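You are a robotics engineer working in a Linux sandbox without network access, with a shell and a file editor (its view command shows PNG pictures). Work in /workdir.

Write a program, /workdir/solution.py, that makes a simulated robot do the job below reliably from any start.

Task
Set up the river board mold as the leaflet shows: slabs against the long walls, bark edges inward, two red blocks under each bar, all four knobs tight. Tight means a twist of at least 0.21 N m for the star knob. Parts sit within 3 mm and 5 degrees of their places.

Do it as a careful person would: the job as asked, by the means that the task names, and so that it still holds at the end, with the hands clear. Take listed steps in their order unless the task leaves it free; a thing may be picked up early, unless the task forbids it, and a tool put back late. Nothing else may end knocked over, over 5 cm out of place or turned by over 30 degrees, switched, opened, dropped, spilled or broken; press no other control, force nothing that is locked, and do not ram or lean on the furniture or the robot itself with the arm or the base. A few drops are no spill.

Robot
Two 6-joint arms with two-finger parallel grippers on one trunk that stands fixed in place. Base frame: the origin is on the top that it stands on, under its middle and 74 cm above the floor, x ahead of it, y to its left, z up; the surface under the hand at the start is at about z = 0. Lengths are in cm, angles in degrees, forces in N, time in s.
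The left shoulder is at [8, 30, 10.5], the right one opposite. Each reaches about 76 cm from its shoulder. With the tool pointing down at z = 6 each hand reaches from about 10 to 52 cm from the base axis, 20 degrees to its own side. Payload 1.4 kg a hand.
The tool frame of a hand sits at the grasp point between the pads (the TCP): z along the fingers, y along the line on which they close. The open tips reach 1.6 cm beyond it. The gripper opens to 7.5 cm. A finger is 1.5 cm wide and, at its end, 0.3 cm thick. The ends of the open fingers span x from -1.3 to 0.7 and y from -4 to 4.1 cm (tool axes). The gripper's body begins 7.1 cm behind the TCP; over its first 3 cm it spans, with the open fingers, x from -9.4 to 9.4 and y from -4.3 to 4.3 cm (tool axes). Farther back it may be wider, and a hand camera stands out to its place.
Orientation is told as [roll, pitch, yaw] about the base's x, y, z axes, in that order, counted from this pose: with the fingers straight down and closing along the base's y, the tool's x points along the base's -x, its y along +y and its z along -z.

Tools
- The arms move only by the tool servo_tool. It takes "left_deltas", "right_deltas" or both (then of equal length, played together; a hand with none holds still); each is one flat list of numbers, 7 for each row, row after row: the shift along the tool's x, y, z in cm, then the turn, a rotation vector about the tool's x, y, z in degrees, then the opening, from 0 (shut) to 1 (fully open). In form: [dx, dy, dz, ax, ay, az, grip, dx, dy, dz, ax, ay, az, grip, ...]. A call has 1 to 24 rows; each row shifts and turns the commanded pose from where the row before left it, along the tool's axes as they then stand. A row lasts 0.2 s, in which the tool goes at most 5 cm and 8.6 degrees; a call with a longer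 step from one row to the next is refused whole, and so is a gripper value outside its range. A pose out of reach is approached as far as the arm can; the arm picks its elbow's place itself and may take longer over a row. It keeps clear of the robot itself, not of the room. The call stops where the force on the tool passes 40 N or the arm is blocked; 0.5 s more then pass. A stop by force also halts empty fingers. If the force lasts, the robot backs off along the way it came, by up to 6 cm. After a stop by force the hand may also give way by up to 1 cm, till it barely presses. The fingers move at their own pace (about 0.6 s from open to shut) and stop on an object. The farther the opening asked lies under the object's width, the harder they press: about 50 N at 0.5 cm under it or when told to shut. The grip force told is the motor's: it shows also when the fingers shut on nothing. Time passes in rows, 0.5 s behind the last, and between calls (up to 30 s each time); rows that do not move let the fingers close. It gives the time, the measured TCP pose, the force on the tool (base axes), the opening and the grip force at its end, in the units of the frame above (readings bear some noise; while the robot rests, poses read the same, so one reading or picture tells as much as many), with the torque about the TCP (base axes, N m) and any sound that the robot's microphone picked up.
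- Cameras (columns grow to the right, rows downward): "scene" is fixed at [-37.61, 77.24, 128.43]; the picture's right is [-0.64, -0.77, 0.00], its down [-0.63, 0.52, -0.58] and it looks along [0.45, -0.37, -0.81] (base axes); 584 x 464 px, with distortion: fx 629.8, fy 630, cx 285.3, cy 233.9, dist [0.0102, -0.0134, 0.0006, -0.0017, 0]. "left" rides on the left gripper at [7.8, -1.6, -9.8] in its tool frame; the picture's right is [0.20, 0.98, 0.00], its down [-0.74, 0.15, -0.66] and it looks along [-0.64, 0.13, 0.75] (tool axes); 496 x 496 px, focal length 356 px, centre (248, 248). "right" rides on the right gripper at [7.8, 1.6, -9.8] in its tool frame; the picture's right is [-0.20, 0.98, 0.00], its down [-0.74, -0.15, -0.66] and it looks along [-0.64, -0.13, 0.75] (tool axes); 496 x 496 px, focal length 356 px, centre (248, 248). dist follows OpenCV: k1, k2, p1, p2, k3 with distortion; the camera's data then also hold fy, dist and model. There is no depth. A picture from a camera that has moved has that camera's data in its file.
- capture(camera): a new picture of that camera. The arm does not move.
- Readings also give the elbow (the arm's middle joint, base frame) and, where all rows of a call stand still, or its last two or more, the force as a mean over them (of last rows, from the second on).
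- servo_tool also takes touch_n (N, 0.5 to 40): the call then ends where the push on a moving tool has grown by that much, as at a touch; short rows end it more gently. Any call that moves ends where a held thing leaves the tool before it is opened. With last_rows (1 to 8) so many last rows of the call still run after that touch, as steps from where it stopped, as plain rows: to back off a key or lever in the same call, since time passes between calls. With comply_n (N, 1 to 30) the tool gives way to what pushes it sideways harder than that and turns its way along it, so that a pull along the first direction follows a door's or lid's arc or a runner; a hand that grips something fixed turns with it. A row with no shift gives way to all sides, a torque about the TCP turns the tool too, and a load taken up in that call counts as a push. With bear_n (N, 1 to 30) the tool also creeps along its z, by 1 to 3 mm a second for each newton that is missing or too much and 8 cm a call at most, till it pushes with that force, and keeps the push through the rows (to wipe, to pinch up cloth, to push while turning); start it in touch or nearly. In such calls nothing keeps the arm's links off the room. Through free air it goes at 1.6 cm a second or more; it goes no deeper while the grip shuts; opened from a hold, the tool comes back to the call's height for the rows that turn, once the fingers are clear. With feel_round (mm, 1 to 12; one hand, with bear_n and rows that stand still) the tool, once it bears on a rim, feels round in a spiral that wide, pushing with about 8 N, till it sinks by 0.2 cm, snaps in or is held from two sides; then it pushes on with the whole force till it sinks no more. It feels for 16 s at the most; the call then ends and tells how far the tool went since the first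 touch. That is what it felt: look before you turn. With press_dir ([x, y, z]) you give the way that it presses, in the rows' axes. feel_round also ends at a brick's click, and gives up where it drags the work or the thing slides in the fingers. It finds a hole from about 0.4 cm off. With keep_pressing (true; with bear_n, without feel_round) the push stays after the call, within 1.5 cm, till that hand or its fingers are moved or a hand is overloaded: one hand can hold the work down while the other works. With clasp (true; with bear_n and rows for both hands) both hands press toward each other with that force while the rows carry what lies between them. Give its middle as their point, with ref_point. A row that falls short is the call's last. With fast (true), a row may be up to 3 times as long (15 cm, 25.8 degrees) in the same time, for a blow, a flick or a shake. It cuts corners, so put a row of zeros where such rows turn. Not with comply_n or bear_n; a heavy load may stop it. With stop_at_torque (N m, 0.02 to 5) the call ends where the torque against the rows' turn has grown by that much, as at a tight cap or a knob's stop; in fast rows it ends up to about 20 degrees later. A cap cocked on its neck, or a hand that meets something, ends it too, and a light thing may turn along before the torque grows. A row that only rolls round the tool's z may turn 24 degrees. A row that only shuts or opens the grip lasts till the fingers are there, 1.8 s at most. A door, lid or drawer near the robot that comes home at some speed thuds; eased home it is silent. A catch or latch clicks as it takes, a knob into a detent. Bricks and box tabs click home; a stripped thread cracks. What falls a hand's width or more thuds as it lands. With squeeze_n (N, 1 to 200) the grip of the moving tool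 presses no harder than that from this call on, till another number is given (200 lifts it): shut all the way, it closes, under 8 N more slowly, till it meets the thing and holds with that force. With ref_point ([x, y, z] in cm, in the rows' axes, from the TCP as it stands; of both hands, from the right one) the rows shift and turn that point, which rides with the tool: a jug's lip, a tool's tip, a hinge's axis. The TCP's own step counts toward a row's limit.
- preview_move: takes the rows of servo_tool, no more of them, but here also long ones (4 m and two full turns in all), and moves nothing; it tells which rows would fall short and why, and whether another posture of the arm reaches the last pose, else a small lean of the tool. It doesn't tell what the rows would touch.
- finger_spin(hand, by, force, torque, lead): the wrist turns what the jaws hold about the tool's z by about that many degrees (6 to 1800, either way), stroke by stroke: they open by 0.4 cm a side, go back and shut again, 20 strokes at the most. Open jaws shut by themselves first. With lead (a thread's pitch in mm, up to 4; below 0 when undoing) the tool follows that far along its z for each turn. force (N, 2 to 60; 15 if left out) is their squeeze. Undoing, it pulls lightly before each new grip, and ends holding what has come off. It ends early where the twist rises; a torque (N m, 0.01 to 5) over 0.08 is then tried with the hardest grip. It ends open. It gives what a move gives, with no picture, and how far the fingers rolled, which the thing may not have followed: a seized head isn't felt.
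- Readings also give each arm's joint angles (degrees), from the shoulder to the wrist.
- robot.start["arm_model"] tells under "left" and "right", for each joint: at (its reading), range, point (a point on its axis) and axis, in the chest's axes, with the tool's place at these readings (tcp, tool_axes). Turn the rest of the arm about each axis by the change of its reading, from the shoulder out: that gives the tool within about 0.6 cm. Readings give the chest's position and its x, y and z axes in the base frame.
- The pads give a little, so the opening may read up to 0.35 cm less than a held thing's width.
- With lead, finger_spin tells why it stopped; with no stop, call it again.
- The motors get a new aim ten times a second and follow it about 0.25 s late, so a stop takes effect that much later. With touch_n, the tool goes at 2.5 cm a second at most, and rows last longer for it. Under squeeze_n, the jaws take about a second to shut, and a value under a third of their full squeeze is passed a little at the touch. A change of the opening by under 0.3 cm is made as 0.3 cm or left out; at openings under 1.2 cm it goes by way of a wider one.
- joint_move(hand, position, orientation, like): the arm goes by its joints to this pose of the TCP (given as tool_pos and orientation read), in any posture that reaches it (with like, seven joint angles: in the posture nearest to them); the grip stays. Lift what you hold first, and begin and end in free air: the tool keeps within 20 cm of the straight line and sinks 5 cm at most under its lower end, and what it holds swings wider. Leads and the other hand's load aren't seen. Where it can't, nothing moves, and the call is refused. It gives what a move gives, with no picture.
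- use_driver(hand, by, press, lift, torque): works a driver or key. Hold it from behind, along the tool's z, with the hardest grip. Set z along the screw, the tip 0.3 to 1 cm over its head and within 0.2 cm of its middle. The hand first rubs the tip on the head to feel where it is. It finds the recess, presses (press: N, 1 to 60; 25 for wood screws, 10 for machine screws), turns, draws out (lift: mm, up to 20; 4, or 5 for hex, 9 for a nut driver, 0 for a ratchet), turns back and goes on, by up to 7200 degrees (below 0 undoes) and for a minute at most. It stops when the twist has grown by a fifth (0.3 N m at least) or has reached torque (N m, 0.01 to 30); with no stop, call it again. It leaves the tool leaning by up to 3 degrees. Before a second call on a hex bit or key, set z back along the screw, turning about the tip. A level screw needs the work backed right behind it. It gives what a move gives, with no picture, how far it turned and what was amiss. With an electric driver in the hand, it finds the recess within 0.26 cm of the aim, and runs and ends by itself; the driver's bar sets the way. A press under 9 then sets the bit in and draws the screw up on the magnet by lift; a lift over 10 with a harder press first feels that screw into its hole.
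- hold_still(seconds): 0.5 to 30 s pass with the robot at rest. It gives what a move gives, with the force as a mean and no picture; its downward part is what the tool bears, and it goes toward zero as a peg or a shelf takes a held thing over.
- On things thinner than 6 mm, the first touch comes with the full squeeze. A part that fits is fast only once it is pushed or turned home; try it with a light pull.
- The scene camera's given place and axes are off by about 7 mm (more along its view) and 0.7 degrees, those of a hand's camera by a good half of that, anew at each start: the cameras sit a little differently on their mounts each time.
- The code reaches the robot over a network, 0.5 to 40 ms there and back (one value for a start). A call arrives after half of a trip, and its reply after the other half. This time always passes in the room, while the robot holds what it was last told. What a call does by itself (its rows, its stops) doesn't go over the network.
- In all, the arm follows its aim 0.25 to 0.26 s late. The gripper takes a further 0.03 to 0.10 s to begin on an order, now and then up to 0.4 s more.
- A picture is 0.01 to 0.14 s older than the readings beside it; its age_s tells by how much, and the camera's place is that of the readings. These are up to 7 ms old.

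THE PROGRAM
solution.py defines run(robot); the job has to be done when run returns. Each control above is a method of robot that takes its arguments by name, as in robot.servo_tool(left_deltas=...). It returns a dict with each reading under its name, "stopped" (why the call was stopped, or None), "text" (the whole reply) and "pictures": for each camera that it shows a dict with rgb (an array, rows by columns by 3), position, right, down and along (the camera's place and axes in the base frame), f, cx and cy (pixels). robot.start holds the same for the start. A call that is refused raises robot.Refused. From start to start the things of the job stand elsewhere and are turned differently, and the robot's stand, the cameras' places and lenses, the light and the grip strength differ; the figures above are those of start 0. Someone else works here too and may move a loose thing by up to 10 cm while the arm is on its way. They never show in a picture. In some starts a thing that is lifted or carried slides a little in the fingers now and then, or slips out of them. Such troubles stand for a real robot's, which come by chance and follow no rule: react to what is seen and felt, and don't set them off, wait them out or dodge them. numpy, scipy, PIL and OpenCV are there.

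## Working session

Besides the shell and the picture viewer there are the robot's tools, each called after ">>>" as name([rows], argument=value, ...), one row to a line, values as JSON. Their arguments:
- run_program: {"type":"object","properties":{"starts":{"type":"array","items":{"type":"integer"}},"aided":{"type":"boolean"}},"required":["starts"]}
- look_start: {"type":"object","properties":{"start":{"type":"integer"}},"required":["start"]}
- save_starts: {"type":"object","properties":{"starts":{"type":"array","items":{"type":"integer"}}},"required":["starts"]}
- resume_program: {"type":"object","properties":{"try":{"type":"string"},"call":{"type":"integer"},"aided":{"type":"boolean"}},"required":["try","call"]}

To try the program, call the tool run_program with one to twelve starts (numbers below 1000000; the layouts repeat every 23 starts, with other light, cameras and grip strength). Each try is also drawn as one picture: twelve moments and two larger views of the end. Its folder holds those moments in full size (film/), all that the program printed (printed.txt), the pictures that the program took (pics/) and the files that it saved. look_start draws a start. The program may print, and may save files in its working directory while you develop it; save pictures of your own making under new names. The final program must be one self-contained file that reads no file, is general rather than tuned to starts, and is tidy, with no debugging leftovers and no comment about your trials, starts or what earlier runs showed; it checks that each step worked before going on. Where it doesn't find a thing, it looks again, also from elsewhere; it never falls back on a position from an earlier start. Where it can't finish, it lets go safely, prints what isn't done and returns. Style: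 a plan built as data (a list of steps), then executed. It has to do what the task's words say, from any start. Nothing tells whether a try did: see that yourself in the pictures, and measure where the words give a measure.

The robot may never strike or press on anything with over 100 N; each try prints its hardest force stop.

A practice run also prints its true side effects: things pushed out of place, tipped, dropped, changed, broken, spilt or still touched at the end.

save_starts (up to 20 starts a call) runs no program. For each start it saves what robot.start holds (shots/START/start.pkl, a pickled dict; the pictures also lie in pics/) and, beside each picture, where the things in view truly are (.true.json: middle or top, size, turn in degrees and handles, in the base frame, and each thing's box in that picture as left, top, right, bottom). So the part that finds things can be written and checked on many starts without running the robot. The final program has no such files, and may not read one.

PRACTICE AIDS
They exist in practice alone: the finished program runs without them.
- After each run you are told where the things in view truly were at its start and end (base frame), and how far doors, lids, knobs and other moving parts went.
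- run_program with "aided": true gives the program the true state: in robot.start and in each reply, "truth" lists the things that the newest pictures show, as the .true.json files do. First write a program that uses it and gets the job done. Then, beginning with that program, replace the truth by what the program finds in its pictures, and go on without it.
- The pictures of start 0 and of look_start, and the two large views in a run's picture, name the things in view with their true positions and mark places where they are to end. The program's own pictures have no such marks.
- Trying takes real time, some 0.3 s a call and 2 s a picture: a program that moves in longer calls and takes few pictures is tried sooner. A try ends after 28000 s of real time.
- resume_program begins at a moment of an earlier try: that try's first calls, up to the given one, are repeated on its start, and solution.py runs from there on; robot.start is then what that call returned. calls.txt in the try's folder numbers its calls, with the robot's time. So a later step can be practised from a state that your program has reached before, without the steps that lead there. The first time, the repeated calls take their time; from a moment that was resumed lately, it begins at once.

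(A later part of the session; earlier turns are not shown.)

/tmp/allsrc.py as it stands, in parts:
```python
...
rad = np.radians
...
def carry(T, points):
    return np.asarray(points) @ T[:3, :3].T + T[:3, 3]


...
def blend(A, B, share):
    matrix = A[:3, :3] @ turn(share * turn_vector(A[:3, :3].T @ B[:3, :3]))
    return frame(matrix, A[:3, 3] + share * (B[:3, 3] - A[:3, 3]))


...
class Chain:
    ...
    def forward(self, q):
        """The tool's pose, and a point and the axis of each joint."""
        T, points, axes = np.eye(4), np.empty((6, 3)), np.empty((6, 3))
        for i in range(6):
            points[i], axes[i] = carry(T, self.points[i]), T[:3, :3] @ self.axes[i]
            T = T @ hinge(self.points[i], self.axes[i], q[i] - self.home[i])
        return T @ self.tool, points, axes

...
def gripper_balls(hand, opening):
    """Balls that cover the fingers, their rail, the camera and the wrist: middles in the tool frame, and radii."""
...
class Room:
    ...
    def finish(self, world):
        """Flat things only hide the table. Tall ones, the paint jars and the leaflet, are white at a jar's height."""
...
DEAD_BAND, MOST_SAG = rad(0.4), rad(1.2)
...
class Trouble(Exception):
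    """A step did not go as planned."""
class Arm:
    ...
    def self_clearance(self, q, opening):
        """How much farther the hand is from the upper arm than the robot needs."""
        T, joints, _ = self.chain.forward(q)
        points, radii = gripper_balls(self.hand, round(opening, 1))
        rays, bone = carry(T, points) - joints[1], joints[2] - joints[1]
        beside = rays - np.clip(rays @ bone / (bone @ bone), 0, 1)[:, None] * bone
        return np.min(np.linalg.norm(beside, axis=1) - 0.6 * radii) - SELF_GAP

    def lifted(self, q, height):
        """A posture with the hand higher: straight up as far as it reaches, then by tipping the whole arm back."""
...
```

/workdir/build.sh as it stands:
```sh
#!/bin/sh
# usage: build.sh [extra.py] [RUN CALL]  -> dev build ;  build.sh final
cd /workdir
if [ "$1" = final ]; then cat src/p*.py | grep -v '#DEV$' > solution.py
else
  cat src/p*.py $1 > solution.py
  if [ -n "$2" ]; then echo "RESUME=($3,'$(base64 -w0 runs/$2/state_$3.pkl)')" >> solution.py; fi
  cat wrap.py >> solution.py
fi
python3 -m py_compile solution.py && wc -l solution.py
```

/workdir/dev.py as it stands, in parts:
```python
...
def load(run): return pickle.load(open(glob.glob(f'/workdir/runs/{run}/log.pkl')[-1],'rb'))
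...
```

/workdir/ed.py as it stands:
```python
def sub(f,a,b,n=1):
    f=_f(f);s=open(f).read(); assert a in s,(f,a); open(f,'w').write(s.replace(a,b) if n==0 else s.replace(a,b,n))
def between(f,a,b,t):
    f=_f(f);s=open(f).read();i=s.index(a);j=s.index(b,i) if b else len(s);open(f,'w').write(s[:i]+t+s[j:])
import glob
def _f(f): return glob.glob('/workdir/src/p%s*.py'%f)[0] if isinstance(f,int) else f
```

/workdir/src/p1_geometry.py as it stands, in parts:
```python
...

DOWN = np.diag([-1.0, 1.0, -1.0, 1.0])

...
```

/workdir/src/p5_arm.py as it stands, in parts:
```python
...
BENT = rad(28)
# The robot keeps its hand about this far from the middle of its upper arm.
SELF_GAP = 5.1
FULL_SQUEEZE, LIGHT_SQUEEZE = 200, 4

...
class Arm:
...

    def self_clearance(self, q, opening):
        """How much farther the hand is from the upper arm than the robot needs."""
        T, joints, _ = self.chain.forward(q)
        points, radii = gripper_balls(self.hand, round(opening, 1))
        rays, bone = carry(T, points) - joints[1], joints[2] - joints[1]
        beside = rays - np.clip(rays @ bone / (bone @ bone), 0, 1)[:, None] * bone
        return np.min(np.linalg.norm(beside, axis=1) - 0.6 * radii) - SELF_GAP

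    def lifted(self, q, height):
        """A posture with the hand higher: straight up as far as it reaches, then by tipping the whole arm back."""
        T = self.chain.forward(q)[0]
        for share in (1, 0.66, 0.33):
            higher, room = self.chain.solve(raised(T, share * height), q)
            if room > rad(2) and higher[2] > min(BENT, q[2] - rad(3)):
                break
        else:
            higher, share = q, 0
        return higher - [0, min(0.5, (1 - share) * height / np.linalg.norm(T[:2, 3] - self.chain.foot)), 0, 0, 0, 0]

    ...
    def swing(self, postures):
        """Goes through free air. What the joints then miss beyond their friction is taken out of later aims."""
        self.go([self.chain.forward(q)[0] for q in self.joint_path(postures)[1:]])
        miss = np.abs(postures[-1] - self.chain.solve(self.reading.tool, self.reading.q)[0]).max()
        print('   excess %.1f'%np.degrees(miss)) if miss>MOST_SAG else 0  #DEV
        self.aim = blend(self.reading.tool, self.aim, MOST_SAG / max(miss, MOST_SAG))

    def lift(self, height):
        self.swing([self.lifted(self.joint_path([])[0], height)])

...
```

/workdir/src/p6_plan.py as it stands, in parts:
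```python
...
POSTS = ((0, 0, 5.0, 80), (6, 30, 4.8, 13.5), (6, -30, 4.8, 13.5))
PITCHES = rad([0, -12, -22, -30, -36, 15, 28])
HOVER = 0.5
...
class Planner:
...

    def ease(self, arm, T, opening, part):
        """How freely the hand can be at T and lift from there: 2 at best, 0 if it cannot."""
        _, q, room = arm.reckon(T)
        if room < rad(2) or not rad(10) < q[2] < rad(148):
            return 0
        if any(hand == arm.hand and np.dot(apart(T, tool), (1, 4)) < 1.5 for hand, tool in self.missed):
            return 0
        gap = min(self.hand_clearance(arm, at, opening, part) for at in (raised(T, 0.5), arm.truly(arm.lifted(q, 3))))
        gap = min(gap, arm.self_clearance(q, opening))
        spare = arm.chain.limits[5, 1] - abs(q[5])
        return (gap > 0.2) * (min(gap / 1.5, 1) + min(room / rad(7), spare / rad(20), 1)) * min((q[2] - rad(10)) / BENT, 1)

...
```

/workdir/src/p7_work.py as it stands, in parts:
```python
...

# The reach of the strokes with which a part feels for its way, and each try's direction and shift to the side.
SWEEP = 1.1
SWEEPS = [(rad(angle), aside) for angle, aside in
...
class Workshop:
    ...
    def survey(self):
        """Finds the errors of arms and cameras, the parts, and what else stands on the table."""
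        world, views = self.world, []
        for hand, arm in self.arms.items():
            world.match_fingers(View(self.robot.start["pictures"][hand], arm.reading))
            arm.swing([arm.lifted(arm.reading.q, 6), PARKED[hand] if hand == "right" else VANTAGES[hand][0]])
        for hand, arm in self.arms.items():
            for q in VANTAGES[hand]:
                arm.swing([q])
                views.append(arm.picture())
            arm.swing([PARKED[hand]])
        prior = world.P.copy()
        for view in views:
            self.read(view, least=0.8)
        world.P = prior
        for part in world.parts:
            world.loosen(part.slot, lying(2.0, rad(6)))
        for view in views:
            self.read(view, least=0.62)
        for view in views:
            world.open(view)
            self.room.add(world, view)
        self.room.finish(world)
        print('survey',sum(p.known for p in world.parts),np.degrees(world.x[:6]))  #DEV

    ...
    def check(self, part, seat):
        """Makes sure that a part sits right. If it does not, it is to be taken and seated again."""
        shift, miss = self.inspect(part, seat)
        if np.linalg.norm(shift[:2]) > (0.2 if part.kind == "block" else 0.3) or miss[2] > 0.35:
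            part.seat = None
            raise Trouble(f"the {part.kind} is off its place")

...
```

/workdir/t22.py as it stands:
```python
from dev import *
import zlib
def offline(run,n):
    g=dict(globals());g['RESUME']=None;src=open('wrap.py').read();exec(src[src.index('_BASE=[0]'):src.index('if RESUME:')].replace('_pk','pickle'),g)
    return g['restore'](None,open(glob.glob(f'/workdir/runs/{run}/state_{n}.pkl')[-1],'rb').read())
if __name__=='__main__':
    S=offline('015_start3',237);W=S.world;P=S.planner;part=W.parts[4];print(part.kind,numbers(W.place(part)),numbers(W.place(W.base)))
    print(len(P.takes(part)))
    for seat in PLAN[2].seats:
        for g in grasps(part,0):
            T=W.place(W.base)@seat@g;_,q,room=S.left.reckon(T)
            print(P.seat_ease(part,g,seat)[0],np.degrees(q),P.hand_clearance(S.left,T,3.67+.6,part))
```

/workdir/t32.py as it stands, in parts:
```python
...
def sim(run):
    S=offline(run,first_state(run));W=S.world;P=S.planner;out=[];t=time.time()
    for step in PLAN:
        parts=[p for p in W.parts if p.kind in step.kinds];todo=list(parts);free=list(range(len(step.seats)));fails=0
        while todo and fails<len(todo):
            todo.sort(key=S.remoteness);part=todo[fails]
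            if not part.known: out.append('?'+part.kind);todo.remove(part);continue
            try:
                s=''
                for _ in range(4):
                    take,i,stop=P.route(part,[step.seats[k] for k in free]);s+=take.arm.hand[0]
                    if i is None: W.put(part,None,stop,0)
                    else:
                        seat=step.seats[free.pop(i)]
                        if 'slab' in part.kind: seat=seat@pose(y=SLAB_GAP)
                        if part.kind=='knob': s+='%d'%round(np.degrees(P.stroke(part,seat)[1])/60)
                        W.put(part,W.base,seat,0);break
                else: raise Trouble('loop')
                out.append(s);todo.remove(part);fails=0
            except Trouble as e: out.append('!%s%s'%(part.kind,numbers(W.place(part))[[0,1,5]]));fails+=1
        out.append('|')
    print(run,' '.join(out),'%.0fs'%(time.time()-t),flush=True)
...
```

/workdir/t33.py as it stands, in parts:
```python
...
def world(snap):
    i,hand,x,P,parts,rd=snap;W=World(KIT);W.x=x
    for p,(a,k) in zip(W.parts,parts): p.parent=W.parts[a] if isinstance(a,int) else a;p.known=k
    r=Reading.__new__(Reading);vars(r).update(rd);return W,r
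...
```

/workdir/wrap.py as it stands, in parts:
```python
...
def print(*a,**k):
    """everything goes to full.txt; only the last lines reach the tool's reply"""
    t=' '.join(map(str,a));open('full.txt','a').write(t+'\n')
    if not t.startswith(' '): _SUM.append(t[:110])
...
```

```bash
cd /workdir; cut -c1-170 runs/033_start50/full.txt
```

```text
  z 8 roll 30 pitch 0
   36 [28.8 78.7 72.5] [28.1 79.6 72.6] [-0.4  0.   0.1] 0.4 [-2.8  0.5 -0.8] 
   41.0 [42.1 57.2 80.7] [41.2 58.3 79.8] [-0.   0.1  0.2] 0.9 [-5.6  3.4 -1.4] 
   42.0 [45.5 51.4 83.1] [44.6 52.2 82.3] [0.1 0.  0.2] 0.9 [-4.9  3.4 -2.1] 
   43.0 [49.3 44.6 86.1] [48.4 45.7 81.4] [1.6 0.1 0. ] 4.5 [-5.2  4.1 -2.1] 
   44.0 [54.1 35.9 90.1] [52.3 39.6 80.4] [ 2.9  0.2 -0.5] 7.6 [ 5.1 -2.4  0.7] 
   45.0 [62.7 19.1 98.2] [52.4 39.7 80.5] [ 1.9  0.2 -0.6] 7.5 [ 1.9 -0.8 -1.2] row 1 (row 1: joint 4 at its end (1 is at the shoulder); short by 1.2 cm and 0.0 degrees)
   46.0 [ 70.2   4.7 105. ] [52.1 39.  80. ] [ 1.3  0.2 -0. ] 9.0 [-6.7  4.1 -2.6] row 1 (row 1: joint 4 at its end (1 is at the shoulder); short by 0.8 cm and 0.0 degree
   47.0 [ 68.2   9.6 102. ] [52.6 38.2 79.7] [ 0.7  0.3 -0.2] 9.4 [-9.1  5.1 -4.3] row 1 (row 1: joint 4 at its end (1 is at the shoulder); short by 0.9 cm and 0.0 degree
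   48.0 [ 68.6   9.6 101.5] [53.1 38.2 80.1] [-0.5  0.2 -0.6] 8.6 [ 1.6 -0.8 -1. ] row 1 (row 1: joint 4 at its end (1 is at the shoulder); short by 0.8 cm and 0.0 degree
   36 [28.8 78.7 72.5] [20.3 92.  66.8] [-3.4 -0.2 -0.6] 0.9 [ 3.4 -3.   0.1] 
  z 8 roll -30 pitch 0
   36 [28.7 78.7 72.5] [20.4 92.2 66.9] [-3.6 -0.  -0.7] 1.1 [ 3.3 -0.6  0.8] 
   41.0 [42.1 57.2 80.7] [30.2 77.  71.2] [-3.8 -0.1 -0.3] 1.8 [-2.7  2.8 -1.3] 
   42.0 [45.5 51.5 83.1] [32.9 72.7 73. ] [-3.7 -0.1 -0.2] 1.7 [-4.6  2.3 -1.2] 
   43.0 [49.3 44.7 86. ] [35.3 68.9 74.3] [-3.8 -0.1 -0.2] 1.7 [-3.6  2.3 -0.4] 
   44.0 [54. 36. 90.] [38.  64.4 76. ] [-3.7 -0.2 -0.2] 1.7 [-4.2  2.1 -1.1] 
   45.0 [62.6 19.3 98.1] [41.2 58.9 78.3] [-3.7 -0.2 -0.1] 1.8 [-3.4  3.2 -0.9] 
   46.0 [ 66.7  11.9 101.3] [44.4 53.3 80.7] [-3.6 -0.2 -0.1] 1.8 [-4.9  3.2 -1.2] 
   47.0 [64.1 18.2 97.6] [48.  46.8 81.8] [-2.9 -0.2 -0.2] 3.5 [-5.4  3.9 -2.3] 
   48.0 [ 68.   10.9 100.7] [52.3 39.5 80.3] [-1.  -0.4 -0.5] 7.9 [-9.3  5.7 -4.1] 
   36 [28.7 78.7 72.5] [20.5 91.7 67.2] [-3.4 -0.2 -0.5] 0.7 [ 3.4 -1.9  0.5] 
  z 8 roll 30 pitch -12
   36 [17.2 94.4 56.4] [  9.4 105.7  52.6] [-3.6 -0.2 -0.7] 0.6 [-0.3 -0.5  0.2] 
   46.0 [42.  56.9 69.2] [29.7 77.  59.5] [-3.8  0.1 -0.1] 1.8 [-4.2  2.  -1.4] 
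   47.0 [45.3 51.1 71.6] [32.5 72.8 61.2] [-3.7  0.1 -0.2] 1.6 [-4.5  2.9 -2.1] 
   48.0 [49.2 44.3 74.6] [35.1 68.7 62.7] [-3.7  0.1 -0.2] 1.6 [-4.1  3.1 -1.8] 
   49.0 [54.  35.4 78.6] [37.8 64.1 64.6] [-3.8  0.  -0.1] 1.5 [-3.   3.3 -1.6] 
   50.0 [63.5 16.9 87.6] [40.9 59.  66.5] [-3.7  0.  -0.1] 1.7 [-4.8  2.2 -1.8] 
   51.0 [58.4 28.2 81.1] [44.4 52.8 69.3] [-3.6  0.   0. ] 1.7 [-5.9  3.3 -1.4] 
   52.0 [64.  17.7 86.2] [48.2 46.3 72.1] [-3.6  0.  -0.1] 1.5 [-6.3  4.4 -2. ] 
   53.0 [68.7  8.8 90.1] [53.1 37.4 76. ] [-3.5  0.  -0.1] 1.7 [-6.1  4.4 -2.2] 
   36 [17.2 94.4 56.4] [  9.7 104.8  53.3] [-3.5 -0.3 -0.5] 0.4 [ 2.3 -1.3  0.8] 
  z 8 roll 30 pitch -30
   36 [  2.  115.9  32.1] [ -5.6 124.9  31. ] [-3.8 -0.1 -0.7] 0.6 [ 2.3 -2.3  1.1] 
   52.0 [37.7 67.7 44.7] [27.1 84.7 36. ] [-3.5  0.   0.1] 2.3 [-4.4  2.4 -1.5] 
   53.0 [40.4 63.1 46.5] [29.4 81.4 37.6] [-3.7  0.  -0. ] 1.7 [-3.8  2.9 -0.2] 
   54.0 [43.4 58.  48.6] [31.6 77.7 39. ] [-3.7  0.   0.1] 1.8 [-4.5  3.1 -2.1] 
   55.0 [46.7 52.3 51. ] [34.3 73.6 40.4] [-3.6  0.   0.1] 1.7 [-6.   3.5 -2.2] 
   56.0 [50.4 45.7 54. ] [36.7 69.5 42. ] [-3.7  0.1  0.2] 1.8 [-5.5  2.8 -1.7] 
   57.0 [55.  37.2 57.8] [39.6 64.7 43.9] [-3.6  0.   0.2] 1.8 [-4.1  4.  -1.3] 
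   58.0 [62.5 22.6 64.8] [42.6 59.4 46.3] [-3.6  0.   0.2] 1.7 [-6.   4.5 -2.7] 
   59.0 [60.9 26.8 62. ] [45.7 53.9 48.5] [-3.5  0.1  0.3] 1.9 [-6.   2.8 -1.4] 
   60.0 [65.2 19.  65.7] [49.3 47.6 51.3] [-3.6  0.1  0.4] 1.8 [-6.   2.8 -2.6] 
   36 [  2.  115.9  32.1] [ -5.6 125.3  30.6] [-3.7 -0.2 -0.9] 0.5 [ 2.5 -1.7  0.7] 
calls 42 pics 0 real 39 robot 39
```

```bash
cd /workdir; python3 - <<'EOF'
import numpy as np
np.set_printoptions(precision=1,suppress=True,linewidth=200)
A=np.load('/tmp/A.npy')
ok=(np.abs(A[:,9])<2)&(np.abs(A[:,14])<2)&(np.abs(A[:,13])<2)&(np.abs(A[:,10])<6)
for s in np.unique(A[:,0]):
  for h in (1,0):
    a=A[(A[:,0]==s)&(A[:,1]==h)&ok&(A[:,6]>82.5)]
    if len(a)>2: print(int(s),'LR'[1-h],len(a),' '.join('%.0f/%.0f>%.0f/%.0f'%(r[5],r[6],r[17],r[18]) for r in a[np.argsort(-a[:,6])][::max(1,len(a)//7)][:8]))
EOF
```

```text
23 L 21 35/86>35/85 37/85>37/85 38/85>40/84 37/84>36/85 22/84>22/84 37/83>36/84 38/83>37/83
23 R 9 34/86>32/87 44/85>44/86 48/85>50/85 36/85>36/84 37/85>35/85 36/84>34/85 37/84>35/85 37/83>36/83
41 L 6 68/87>68/86 69/86>68/86 69/86>70/84 71/85>71/84 120/84>120/84 39/83>39/83
43 L 12 33/87>36/86 39/87>41/86 39/86>41/85 42/85>42/85 37/85>39/85 38/85>40/83 60/84>62/83 37/84>40/83
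46 L 16 28/88>34/85 31/87>35/85 34/86>38/84 37/85>40/83 34/85>36/84 39/83>42/82 35/83>40/81 35/83>38/81
46 R 9 33/86>34/85 44/85>45/85 36/84>34/85 36/84>37/83 50/84>50/84 37/84>34/85 37/83>35/84 38/83>37/83
47 L 13 35/84>35/85 36/84>36/84 38/84>34/87 39/84>38/84 39/84>39/84 40/84>38/85 37/83>37/84 43/83>41/84
47 R 4 38/87>39/86 38/86>40/85 39/85>40/85 40/85>42/84
48 L 8 32/86>37/84 34/85>38/83 35/85>39/82 35/84>39/82 42/84>44/83 134/84>135/83 135/84>135/84 103/83>103/82
48 R 7 37/87>37/87 37/86>38/86 38/85>39/85 41/83>41/83 41/83>40/84 41/83>41/84 47/83>46/83
49 L 11 34/86>34/87 36/86>36/85 36/85>35/86 35/85>36/84 36/84>39/82 38/84>42/82 33/83>34/83 39/83>39/83
50 L 22 26/92>33/78 27/91>32/78 25/90>28/80 23/89>27/79 25/89>33/77 25/87>30/79 29/85>33/81 100/83>100/83
51 L 5 78/85>79/84 78/84>79/84 39/83>41/82 40/83>42/82 40/83>42/82
52 L 18 36/86>36/87 93/86>94/85 37/85>38/85 38/85>37/86 37/85>36/85 95/84>96/83 95/84>96/82 39/83>40/83
53 L 21 42/87>44/86 38/86>37/86 38/85>37/86 43/84>43/84 43/84>43/85 48/84>48/84 41/83>40/84
55 L 7 62/85>62/85 62/85>62/85 62/85>63/84 62/85>62/85 76/84>76/84 39/84>40/84 135/84>134/84
56 L 11 66/86>68/85 29/86>32/84 35/85>34/86 30/85>32/84 35/85>33/86 31/85>35/83 31/85>35/83 32/84>35/82
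```

```bash
cd /workdir; cat > e8.py <<'EOF'
from ed import *
between(5,'    def self_clearance(','    def lifted(','''    def narrow_limits(self):
        """A joint whose reading is off meets one end of its range early."""
        offsets = 1.4 * self.world.x[self.world.slots[self.hand][:6]]
        self.chain.limits -= np.c_[np.minimum(offsets, 0), np.maximum(offsets, 0)]

''')
sub(5,'''# The robot keeps its hand about this far from the middle of its upper arm.
SELF_GAP = 5.1
''','')
sub(5,'''        self.aim = blend(self.reading.tool, self.aim, MOST_SAG / max(miss, MOST_SAG))
''','''        self.aim = blend(self.reading.tool, self.aim, MOST_SAG / max(miss, MOST_SAG))
        if miss > rad(15):
            raise Trouble(f"the {self.hand} arm fell short")
''')
sub(6,'PITCHES = rad(','''# The room that the robot keeps round an upper arm, between a forearm and the pole, and round a parked arm.
UPPER_ARM_ROOM, POLE_ROOM, PARKED_ROOM = 5.1, 8.0, 10.5
PITCHES = rad(''')
sub(6,'    def ease(self','''    def body_clearance(self, arm, q, opening):
        """The least gap that a posture leaves beyond the room which the robot keeps round its own parts."""
        T, (foot, shoulder, elbow, wrist, *_), _ = arm.chain.forward(q)
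        points, radii = gripper_balls(arm.hand, round(opening, 1))
        points, other = carry(T, points), np.array([1, -0.9 * foot[1]])
        return min(np.min(from_segment(points, shoulder, elbow) - 0.6 * radii) - UPPER_ARM_ROOM,
                   from_segment(np.zeros((1, 2)), elbow[:2], wrist[:2])[0] - POLE_ROOM,
                   np.min(np.linalg.norm(points[:, :2] - other, axis=1) - radii) - PARKED_ROOM)

    def ease(self''')
sub(6,'arm.self_clearance(q, opening)','self.body_clearance(arm, q, opening)')
sub(1,'DOWN = np.diag','''def from_segment(points, start, end):
    """The distances of points from a stretch of a line."""
    rays, line = points - start, end - start
    return np.linalg.norm(rays - np.clip(rays @ line / (line @ line), 0, 1)[:, None] * line, axis=1)


DOWN = np.diag''')
sub(7,'''        self.room.finish(world)
        print('survey\'''','''        self.room.finish(world)
        for arm in self.arms.values():
            arm.narrow_limits()
        print('survey\'''')
sub(7,'''        if np.linalg.norm(shift[:2]) > (0.2 if part.kind == "block" else 0.3) or miss[2] > 0.35:''','''        aside, above = LEEWAY[part.kind]
        if np.linalg.norm(shift[:2]) > aside or miss[2] > above:''')
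sub(7,'''
# The reach of the strokes''','''
# How far aside of and above its seat a part may seem. Studs and slots guide the walls, so only a gross miss counts.
LEEWAY = {"long wall": (0.7, 0.9), "end wall": (0.6, 0.9), "block": (0.2, 0.35), "bar": (0.3, 0.35)}

# The reach of the strokes''')
EOF
python3 e8.py; ./build.sh
sed -i 's/    S=offline(run,first_state(run));W=S.world;P=S.planner;out=\[\];t=time.time()/    S=offline(run,first_state(run));W=S.world;P=S.planner;out=[];t=time.time()\n    if int(run[:3])<34: [a.narrow_limits() for a in S.arms.values()]/' t32.py
(python3 t32.py 030_start4{6,7,8,9} 030_start5{0,1,2,3,4,5,6,7} > /tmp/a.txt 2>&1 &) ; python3 t32.py 023_start1{2,3,4,5,6,7} 026_start{18,19,20} 027_start21 028_start45 > /tmp/b.txt 2>&1; sleep 20; cat /tmp/a.txt /tmp/b.txt
```

```text
1805 solution.py
030_start46 l ll | l l | l ll | l l l rl | l l | l3 l3 l3 rl3 | 13s
030_start47 l l | l l | l l | l l l rl | l l | l3 rl3 ll3 rl3 | 13s
030_start48 l ll | l !end wall[39.5  69.15  0.05] | l l | l l l rl | l l | l3 l3 ll3 ll3 | 14s
030_start49 l ll | l l | l l | l l l rl | l l | l3 l3 l3 l3 | 12s
030_start50 l l | l ll | l l | l l l l | l l | rl3 ll3 ll3 rl3 | 13s
030_start51 l l | l ll | l l | l l l rl | l l | l3 rl3 ll3 ll3 | 14s
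030_start52 l ll | l !end wall[42.52 74.45  0.13] | l ll | l l l rl | l l | l3 l3 l3 ll3 | 12s
030_start53 l ll | l l | l l | l l l rl | l l | l3 l3 ll3 rl3 | 12s
030_start54 l !long wall[30.59 52.82 -0.01] | l l | l l | ll l l l | l l | l1 ll2 l3 rl3 | 12s
030_start55 l ll | l !end wall[41.43 68.24  1.15] | l ll | l l l rl | l l | l3 rl3 ll3 rl3 | 14s
030_start56 l ll | l l | l ll | l l l rl | l l | l3 l3 l3 rl3 | 12s
030_start57 l l | l l | l l | l l l rl | l l | l3 l3 rl3 ll3 | 12s
023_start12 l ll | l l | l ll | rl l rl rl | l l | l3 l3 rl3 rl3 | 16s
023_start13 l ll | l l | l ll | rl l l l | l rl | l3 l3 rl3 rl3 | 13s
023_start14 l ll | l ll | l l | l l l l | l l | l3 l3 ll3 rl3 | 12s
023_start15 l ll | l l | l rl | l l rl ?block | l l | l3 l3 rl3 rl3 | 13s
023_start16 l ll | l ll | l rl | l l l l | l l | l3 l3 ll3 rl3 | 13s
023_start17 l ll | l l | l ll | l l l rl | l l | l3 rl3 ll3 rl3 | 14s
026_start18 l ll | l ?end wall | l l | l rl rl ?block | l l | l3 l3 rl3 rl3 | 12s
026_start19 l l | l ll | l l | l l l rl | l l | l3 l3 ll3 rl3 | 12s
026_start20 l l | l ll | l l | l l l rl | l l | ll3 rl3 ll3 rl3 | 13s
027_start21 l ll | l l | l ll | l l l rl | l l | rl3 l3 l3 ll3 | 13s
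028_start45 l ll | l ll | l ll | l l l rl | l l | l3 l3 rl3 rl3 | 13s
```

```bash
cd /workdir; ls; wc -l src/*.py; cat build.sh; cat t34.py; cat t32.py
```

```text
__pycache__
build.sh
collect.py
dev.py
e1.py
e2.py
e3.py
e4.py
e5.py
e6.py
e7.py
e8.py
ed.py
kin.py
lg.sh
m1.py
m2.py
pics
rp.py
runs
sheet.py
shots
solution.py
src
src_bak1
src_bak2
src_bak3
start0
t1.py
t10.py
t11.py
t12.py
t13.py
t14.py
t15.py
t16.py
t17.py
t18.py
t19.py
t2.py
t20.py
t21.py
t22.py
t23.py
t24.py
t25.py
t26.py
t27.py
t28.py
t29.py
t3.py
t30.py
t31.py
t32.py
t33.py
t34.py
t35.py
t36.py
t37.py
t38.py
t39.py
t4.py
t40.py
t41.py
t42.py
t43.py
t44.py
t45.py
t46.py
t5.py
t6.py
t7.py
t8.py
t9.py
tab.py
tri.py
view
wrap.py
x1.py
x2.py
x3.py
x4.py
x5.py
x6.py
x7.py
x8.py
x9.py
x_survey.py
  136 src/p1_geometry.py
  173 src/p2_shapes.py
  343 src/p3_world.py
  130 src/p4_find.py
  152 src/p5_arm.py
  202 src/p6_plan.py
  524 src/p7_work.py
   62 src/p8_run.py
 1722 total
#!/bin/sh
# usage: build.sh [extra.py] [RUN CALL]  -> dev build ;  build.sh final
cd /workdir
if [ "$1" = final ]; then cat src/p*.py | grep -v '#DEV$' > solution.py
else
  cat src/p*.py $1 > solution.py
  if [ -n "$2" ]; then echo "RESUME=($3,'$(base64 -w0 runs/$2/state_$3.pkl)')" >> solution.py; fi
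  cat wrap.py >> solution.py
fi
python3 -m py_compile solution.py && wc -l solution.py
from t22 import *
def show(S,name='view/a.png'):
    R=S.room;im=np.full((*R.SIZE,3),255,'uint8');im[R.bare>0]=(200,220,255);im[R.gaps[R.LOW]<0]=(120,160,120);im[R.gaps[R.TALL]<0]=(200,60,60)
    im=cv2.resize(im,None,fx=4,fy=4,interpolation=0);px=lambda p:np.rint((p[...,:2]-R.ORIGIN)/R.STEP*4+2).astype('int32')
    for p in S.world.parts:
        if p.known and not isinstance(p.parent,str): cv2.polylines(im,[px(carry(S.world.place(p),np.c_[p.shape.outline,0*p.shape.outline[:,0]]))],True,(0,0,0),1)
    for x,y,r,h in POSTS: cv2.circle(im,tuple(map(int,px(np.array([x,y])))),int(r*8),(255,0,255))
    im=np.ascontiguousarray(im.transpose(1,0,2)[::-1,::-1]);cv2.imwrite(name,im[...,::-1])
def why(S,part):
    P=S.planner;now=S.world.place(part);print(part.kind,numbers(now))
    for arm in S.arms.values():
        for pitch in PITCHES:
            o=[]
            for g in grasps(part,pitch):
                _,q,room=arm.reckon(now@g);op=HANDLING[part.kind].width+1.6
                o.append('%d/%.1f/%.1f'%(np.degrees(room),P.hand_clearance(arm,raised(now@g,.5),op,part),P.hand_clearance(arm,arm.truly(arm.lifted(q,3)),op,part)) if room>-.2 else '-')
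            print(arm.hand,round(np.degrees(pitch)),' '.join(o),np.degrees(q).round() if len(o)<3 else '')
if __name__=='__main__':
    S=offline(sys.argv[1],int(sys.argv[2]));show(S)
    for p in S.world.parts:
        if p.kind==sys.argv[3] and p.parent is None and p.known: why(S,p);print(len(S.planner.takes(p)))
"""offline routing of all parts after the survey"""
from t22 import *
def first_state(run): return min(int(f.split('_')[-1][:-4]) for f in glob.glob(f'/workdir/runs/{run}/state_*.pkl'))
def sim(run):
    S=offline(run,first_state(run));W=S.world;P=S.planner;out=[];t=time.time()
    if int(run[:3])<34: [a.narrow_limits() for a in S.arms.values()]
    for step in PLAN:
        parts=[p for p in W.parts if p.kind in step.kinds];todo=list(parts);free=list(range(len(step.seats)));fails=0
        while todo and fails<len(todo):
            todo.sort(key=S.remoteness);part=todo[fails]
            if not part.known: out.append('?'+part.kind);todo.remove(part);continue
            try:
                s=''
                for _ in range(4):
                    take,i,stop=P.route(part,[step.seats[k] for k in free]);s+=take.arm.hand[0]
                    if i is None: W.put(part,None,stop,0)
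                    else:
                        seat=step.seats[free.pop(i)]
                        if 'slab' in part.kind: seat=seat@pose(y=SLAB_GAP)
                        if part.kind=='knob': s+='%d'%round(np.degrees(P.stroke(part,seat)[1])/60)
                        W.put(part,W.base,seat,0);break
                else: raise Trouble('loop')
                out.append(s);todo.remove(part);fails=0
            except Trouble as e: out.append('!%s%s'%(part.kind,numbers(W.place(part))[[0,1,5]]));fails+=1
        out.append('|')
    print(run,' '.join(out),'%.0fs'%(time.time()-t),flush=True)
if __name__=='__main__':
    for r in sys.argv[1:]: sim(r)
```

```bash
cd /workdir; cat src/p1_geometry.py src/p2_shapes.py
```

```text
"""Sets up the river board mold: long walls, end walls, slabs, blocks, bars and knobs.

Lengths are in cm, angles in radians unless a name says otherwise, poses are 4 x 4 matrices.
"""
import functools
import itertools
from collections import namedtuple

import cv2
import numpy as np
from scipy.spatial.transform import Rotation

rad = np.radians


# ---------------------------------------------------------------- poses

def turn(vector):
    """The rotation matrix of a rotation vector."""
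    return cv2.Rodrigues(np.asarray(vector, float))[0]


def turn_vector(matrix):
    return Rotation.from_matrix(matrix).as_rotvec()


def pose(x=0.0, y=0.0, z=0.0, roll=0.0, pitch=0.0, yaw=0.0):
    cr, sr, cp, sp, cy, sy = np.cos(roll), np.sin(roll), np.cos(pitch), np.sin(pitch), np.cos(yaw), np.sin(yaw)
    return np.array([[cy * cp, cy * sp * sr - sy * cr, cy * sp * cr + sy * sr, x],
                     [sy * cp, sy * sp * sr + cy * cr, sy * sp * cr - cy * sr, y],
                     [-sp, cp * sr, cp * cr, z],
                     [0, 0, 0, 1.0]])


def numbers(T):
    """The arguments of pose() that give T."""
    return np.array([*T[:3, 3], np.arctan2(T[2, 1], T[2, 2]), -np.arcsin(np.clip(T[2, 0], -1, 1)), heading(T)])


def heading(T):
    return np.arctan2(T[1, 0], T[0, 0])


def frame(matrix, origin):
    T = np.eye(4)
    T[:3, :3], T[:3, 3] = matrix, origin
    return T


def inverse(T):
    return frame(T[:3, :3].T, -T[:3, :3].T @ T[:3, 3])


def carry(T, points):
    return np.asarray(points) @ T[:3, :3].T + T[:3, 3]


def raised(T, height):
    return pose(z=height) @ T


def hinge(point, axis, angle):
    matrix = turn(axis * angle)
    return frame(matrix, point - matrix @ point)


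def blend(A, B, share):
    matrix = A[:3, :3] @ turn(share * turn_vector(A[:3, :3].T @ B[:3, :3]))
    return frame(matrix, A[:3, 3] + share * (B[:3, 3] - A[:3, 3]))


def apart(A, B):
    """The distance and the angle between two poses."""
    return np.linalg.norm(A[:3, 3] - B[:3, 3]), np.linalg.norm(turn_vector(A[:3, :3].T @ B[:3, :3]))


def wrap(angle, period=2 * np.pi):
    return (angle + period / 2) % period - period / 2


def cross(a, b):
    return a[..., [1, 2, 0]] * b[..., [2, 0, 1]] - a[..., [2, 0, 1]] * b[..., [1, 2, 0]]


def from_segment(points, start, end):
    """The distances of points from a stretch of a line."""
    rays, line = points - start, end - start
    return np.linalg.norm(rays - np.clip(rays @ line / (line @ line), 0, 1)[:, None] * line, axis=1)


DOWN = np.diag([-1.0, 1.0, -1.0, 1.0])


class Chain:
    """The kinematics of one arm, from the robot's own model."""

    JOINTS = [0, 1, 3, 4, 5, 6]

    def __init__(self, start, hand):
        model, chest = start["arm_model"][hand], np.array(start["chest position"])
        self.home = rad(np.array(model["at"])[self.JOINTS])
        self.limits = rad(np.array(model["range"])[self.JOINTS])
        self.points = np.array(model["point"])[self.JOINTS] + chest
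        axes = np.array(model["axis"])[self.JOINTS]
        self.axes = axes / np.linalg.norm(axes, axis=1, keepdims=True)
        self.tool = frame(Rotation.from_matrix(np.array(model["tool_axes"]).T).as_matrix(), model["tcp"] + chest)
        self.foot = self.points[0, :2]

    def forward(self, q):
        """The tool's pose, and a point and the axis of each joint."""
        T, points, axes = np.eye(4), np.empty((6, 3)), np.empty((6, 3))
        for i in range(6):
            points[i], axes[i] = carry(T, self.points[i]), T[:3, :3] @ self.axes[i]
            T = T @ hinge(self.points[i], self.axes[i], q[i] - self.home[i])
        return T @ self.tool, points, axes

    def bearing(self, point):
        return np.arctan2(point[1] - self.foot[1], point[0] - self.foot[0])

    def solve(self, T, near=None):
        """The joint angles for a tool pose, and the room that they leave (below 0: out of reach)."""
        bearing = self.bearing(T[:2, 3])
        spin = wrap(heading(T @ DOWN) - bearing)
        q = np.r_[bearing * self.axes[0, 2], self.home[1:5], spin * self.axes[5, 2]] if near is None else near.copy()
        for _ in range(25):
            now, points, axes = self.forward(q)
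            miss = np.r_[T[:3, 3] - now[:3, 3], 20 * cv2.Rodrigues(T[:3, :3] @ now[:3, :3].T)[0].ravel()]
            if np.linalg.norm(miss) < 0.005:
                q[5] = wrap(q[5])
                return q, np.minimum(q - self.limits[:, 0], self.limits[:, 1] - q).min()
            J = np.hstack([cross(axes, now[:3, 3] - points), 20 * axes]).T
            step = np.linalg.solve(J.T @ J + 0.3 * np.eye(6), J.T @ miss)
            q += step * min(1, 0.5 / np.abs(step).max())
        return q, -1.0


# ---------------------------------------------------------------- the kit

PLATE_TOP, SLAB_TOP, WALL_TOP, SHOULDER, BAR_TOP, STUD_TOP = 2.2, 4.0, 5.2, 5.75, 6.2, 7.6
STUD_X, STUD_Y = 6.0, 7.0
WALL_FACE = 5.7
SLOT_X = 11.5
SLAB_BACK = 2.1
BLOCK_Y = 3.9

Prism = namedtuple("Prism", "outline bottom top")


def shares(count):
    """The middles of about that many equal pieces of the unit interval."""
    count = max(1, round(count))
    return (np.arange(count) + 0.5) / count


def box(length, width):
    return np.array([[-1, -1], [1, -1], [1, 1], [-1, 1]]) * [length / 2, width / 2]


def ring(radius, x=0.0, y=0.0, count=20):
    angles = np.arange(count) * 2 * np.pi / count
    return np.c_[x + radius * np.cos(angles), y + radius * np.sin(angles)]


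class Shape:
    """Upright prisms with holes in the first one's top, and points along their edges."""

    def __init__(self, prisms, holes=(), period=np.pi):
        self.prisms, self.period = prisms, period
        self.outline, self.height = prisms[0].outline, prisms[0].top
        self.low, self.high = self.outline.min(axis=0), self.outline.max(axis=0)
        self.round = period < np.pi
        self.blocks = np.array([[[*p.outline.min(axis=0), p.bottom], [*p.outline.max(axis=0), p.top]] for p in prisms])
        rows = []
        for index, prism in enumerate(prisms):
            rows += self._rim(prism.outline, prism.top, index, False)
            rows += self._rim(prism.outline, prism.bottom, index, True)
            rows += self._corners(prism, index)
        for hole in holes:
            rows += self._rim(hole[::-1], self.height, 0, False)
        self.points, self.tangents, self.fronts, self.backs, self.owner = map(np.array, zip(*rows))

    @staticmethod
    def _sides(outline):
        sides = np.roll(outline, -1, axis=0) - outline
        lengths = np.linalg.norm(sides, axis=1)
        along = np.c_[sides / lengths[:, None], np.zeros(len(sides))]
        return sides, lengths, along, np.c_[along[:, 1], -along[:, 0], along[:, 2]]

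    def _rim(self, outline, z, index, lower):
        """An edge point shows when its front normal faces the camera and its back normal does not."""
        rows = []
        for start, side, length, along, normal in zip(outline, *self._sides(outline)):
            for share in shares(length / 0.45):
                rows.append(([*(start + share * side), z], along, normal if lower else [0, 0, 1], [0, 0, -1], index))
        return rows

    def _corners(self, prism, index):
        _, _, along, normals = self._sides(prism.outline)
        heights = prism.bottom + shares((prism.top - prism.bottom) / 0.4) * (prism.top - prism.bottom)
        return [([*corner, z], [0, 0, 1], normals[a], normals[b], index)
                for i, corner in enumerate(prism.outline) if cross(along[i - 1], along[i])[2] > 0
                for a, b in ((i - 1, i), (i, i - 1)) for z in heights]


def wall_outline():
    notch = [(-12.17, -1.3), (-12.17, -0.6), (-10.83, -0.6), (-10.83, -1.3)]
    return np.array([(-13.5, -1.3), *notch, *[(-x, y) for x, y in notch[::-1]], (13.5, -1.3), (13.5, 1.3), (-13.5, 1.3)])


def slab_outline(*waves):
    """The sawn edge lies on y = SLAB_BACK, the bark edge on the side of -y."""
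    xs = np.linspace(-10.7, 10.7, 45)
    widths = 3.72 + sum(size * np.sin(rate * xs + phase) for size, rate, phase in waves)
    return np.r_[np.c_[xs, SLAB_BACK - widths], [[10.7, SLAB_BACK], [-10.7, SLAB_BACK]]]


def star_outline():
    angles = np.arange(36) * np.pi / 18
    radii = 1.525 + 0.14 * np.cos(6 * angles) + 0.025 * np.cos(12 * angles)
    return np.c_[radii * np.cos(angles), radii * np.sin(angles)]


# Rounded edges make the small parts look a little smaller than they are.
SHAPES = {
    "base": Shape([Prism(box(30, 20), 0, PLATE_TOP)]
                  + [Prism(ring(0.4, x, y, 12), PLATE_TOP, STUD_TOP - 0.08)
                     for x in (-STUD_X, STUD_X) for y in (-STUD_Y, STUD_Y)]),
    "long wall": Shape([Prism(wall_outline(), 0, 3.0)], [ring(0.48, x, 0, 14) for x in (-STUD_X, STUD_X)], 2 * np.pi),
    "end wall": Shape([Prism(box(12.54, 1.145), 0.03, 2.97)]),
    "walnut slab": Shape([Prism(slab_outline((0.38, 0.48, -2.78), (0.15, 1.17, -2.38)), 0, 1.8)], period=2 * np.pi),
    "maple slab": Shape([Prism(slab_outline((0.41, 0.45, -0.27), (0.15, 1.17, 2.66)), 0, 1.8)], period=2 * np.pi),
    "block": Shape([Prism(ring(1.16, count=48), 0.04, 1.16)], period=0),
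    "bar": Shape([Prism(box(16.97, 2.17), 0.015, 0.985)], [ring(0.48, x, 0, 14) for x in (-STUD_Y, STUD_Y)]),
    "knob": Shape([Prism(star_outline(), 0.65, 1.9)], [ring(0.41, count=12)], np.pi / 3),
    "fallen long wall": Shape([Prism(box(27, 3.0), 0, 2.6)]),
    "fallen end wall": Shape([Prism(box(12.54, 2.94), 0.03, 1.17)]),
}

# How a part is held: its width there, the fingertips' height over its bottom, and the point between them.
# Its ledges are the heights over its seat at which it may catch: on a stud's tip or shoulder, or on the walls.
Handling = namedtuple("Handling", "width tip middle ledges")
HANDLING = {
    "long wall": Handling(2.6, 0.8, (0, 0), (STUD_TOP - PLATE_TOP, SHOULDER - PLATE_TOP)),
    "end wall": Handling(1.2, 0.8, (0, 0), (WALL_TOP - PLATE_TOP,)),
    "walnut slab": Handling(3.33, 0.4, (1.3, 0.43), (WALL_TOP - PLATE_TOP,)),
    "maple slab": Handling(3.67, 0.4, (0.35, 0.27), (WALL_TOP - PLATE_TOP,)),
    "block": Handling(2.4, 0.3, (0, 0), (0.0,)),
    "bar": Handling(2.2, 0.27, (0, 0), (STUD_TOP - WALL_TOP, SHOULDER - WALL_TOP)),
    "knob": Handling(3.0, 0.5, (0, 0), (STUD_TOP - BAR_TOP,)),
    "fallen long wall": Handling(3.0, 1.5, (0, 0), ()),
    "fallen end wall": Handling(3.0, 0.8, (0, 0), ()),
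}

# How far a part that lies on its side has to be tipped to fall upright.
TIPPING = {"fallen long wall": rad(62)}

# Cross sections of a finger in the tool frame: z, back x, front x, and inner and outer y beyond the opening.
FINGER = np.array([[1.55, -0.6, 0.6, 0.0, 0.25], [-1.3, -2.9, 0.8, 0.0, 0.65],
                   [-4.3, -6.2, 1.1, 0.1, 1.7], [-6.5, -9.4, 1.2, 0.2, 2.3]])
FINGER_TIP = FINGER[0, 0]
FULLY_OPEN = 7.5

# The outlines that the open left fingers show to their camera, in the tool frame. The right hand mirrors them.
FINGER_OUTLINES = ([(0.95, -5.49, -4.43), (0.5, -4.56, -1.28), (0.5, -4.45, -0.93), (0.55, -4.02, 1.38),
                    (0.55, -3.95, 1.56), (0.55, -3.72, 1.48), (-0.44, -3.72, 1.55), (-0.82, -3.71, 1.25),
                    (-4.05, -3.90, -2.0)],
                   [(1.18, 5.36, -5.27), (1.1, 5.07, -4.2), (0.98, 4.2, -1.75), (0.95, 4.11, -1.33),
                    (0.66, 3.98, 1.27), (0.66, 3.86, 1.44), (0.6, 3.67, 1.4), (-0.64, 3.8, 1.6),
                    (-2.09, 3.82, 0.02), (-5.24, 4.1, -3.26)])


class FingerShape:
    """The points of the finger outlines, in the form that a Shape gives them."""

    def __init__(self, hand):
        lines = [carry(DOWN, line) * [1, 1 if hand == "left" else -1, 1] for line in FINGER_OUTLINES]
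        rows = [(a + share * (b - a), (b - a) / np.linalg.norm(b - a)) for line in lines
                for a, b in zip(line, line[1:]) for share in shares(np.linalg.norm(b - a) / 0.25)]
        self.points, self.tangents = map(np.array, zip(*rows))
        self.fronts, self.backs = np.tile([[0, 0, 1.0]], (len(rows), 1)), np.tile([[0, 0, -1.0]], (len(rows), 1))
        self.owner = np.zeros(len(rows))


SHAPES.update({hand + " fingers": FingerShape(hand) for hand in ("left", "right")})


def gripper_hulls(opening):
    """The corners of the convex pieces of the fingers and of their rail, in the tool frame."""
    hulls = [np.array(list(itertools.product((-9.4, 1.2), (-5.0, 5.0), (-9.0, -6.9))))]
    for side in (-1, 1):
        rings = [[(x, side * (opening / 2 + y), z) for x in (back, front) for y in (inner, outer)]
                 for z, back, front, inner, outer in FINGER]
        hulls += [np.array(a + b) for a, b in zip(rings, rings[1:])]
    return hulls


@functools.lru_cache(maxsize=64)
def gripper_balls(hand, opening):
    """Balls that cover the fingers, their rail, the camera and the wrist: middles in the tool frame, and radii."""
    balls = [(x, y, -7.6, 0.9) for x in np.linspace(-8.8, 0.6, 8) for y in np.linspace(-4.5, 4.5, 7)]
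    balls += [(-4.4, 0, z, 3.6) for z in (-11, -14, -17, -20, -23)]
    balls += [(x, -1.6 if hand == "left" else 1.6, z, radius) for x, z, radius in ((8.3, -10.3, 2.3), (4.5, -11.5, 1.6))]
    for z in np.linspace(FINGER_TIP, FINGER[-1, 0], 12):
        back, front, inner, outer = (np.interp(-z, -FINGER[:, 0], column) for column in FINGER.T[1:])
        balls += [(x, side * (opening / 2 + y), z, 0) for x in np.linspace(back, front, int((front - back) / 0.8) + 2)
                  for y in (inner, outer) for side in (-1, 1)]
    return np.array(balls)[:, :3], np.array(balls)[:, 3]
```

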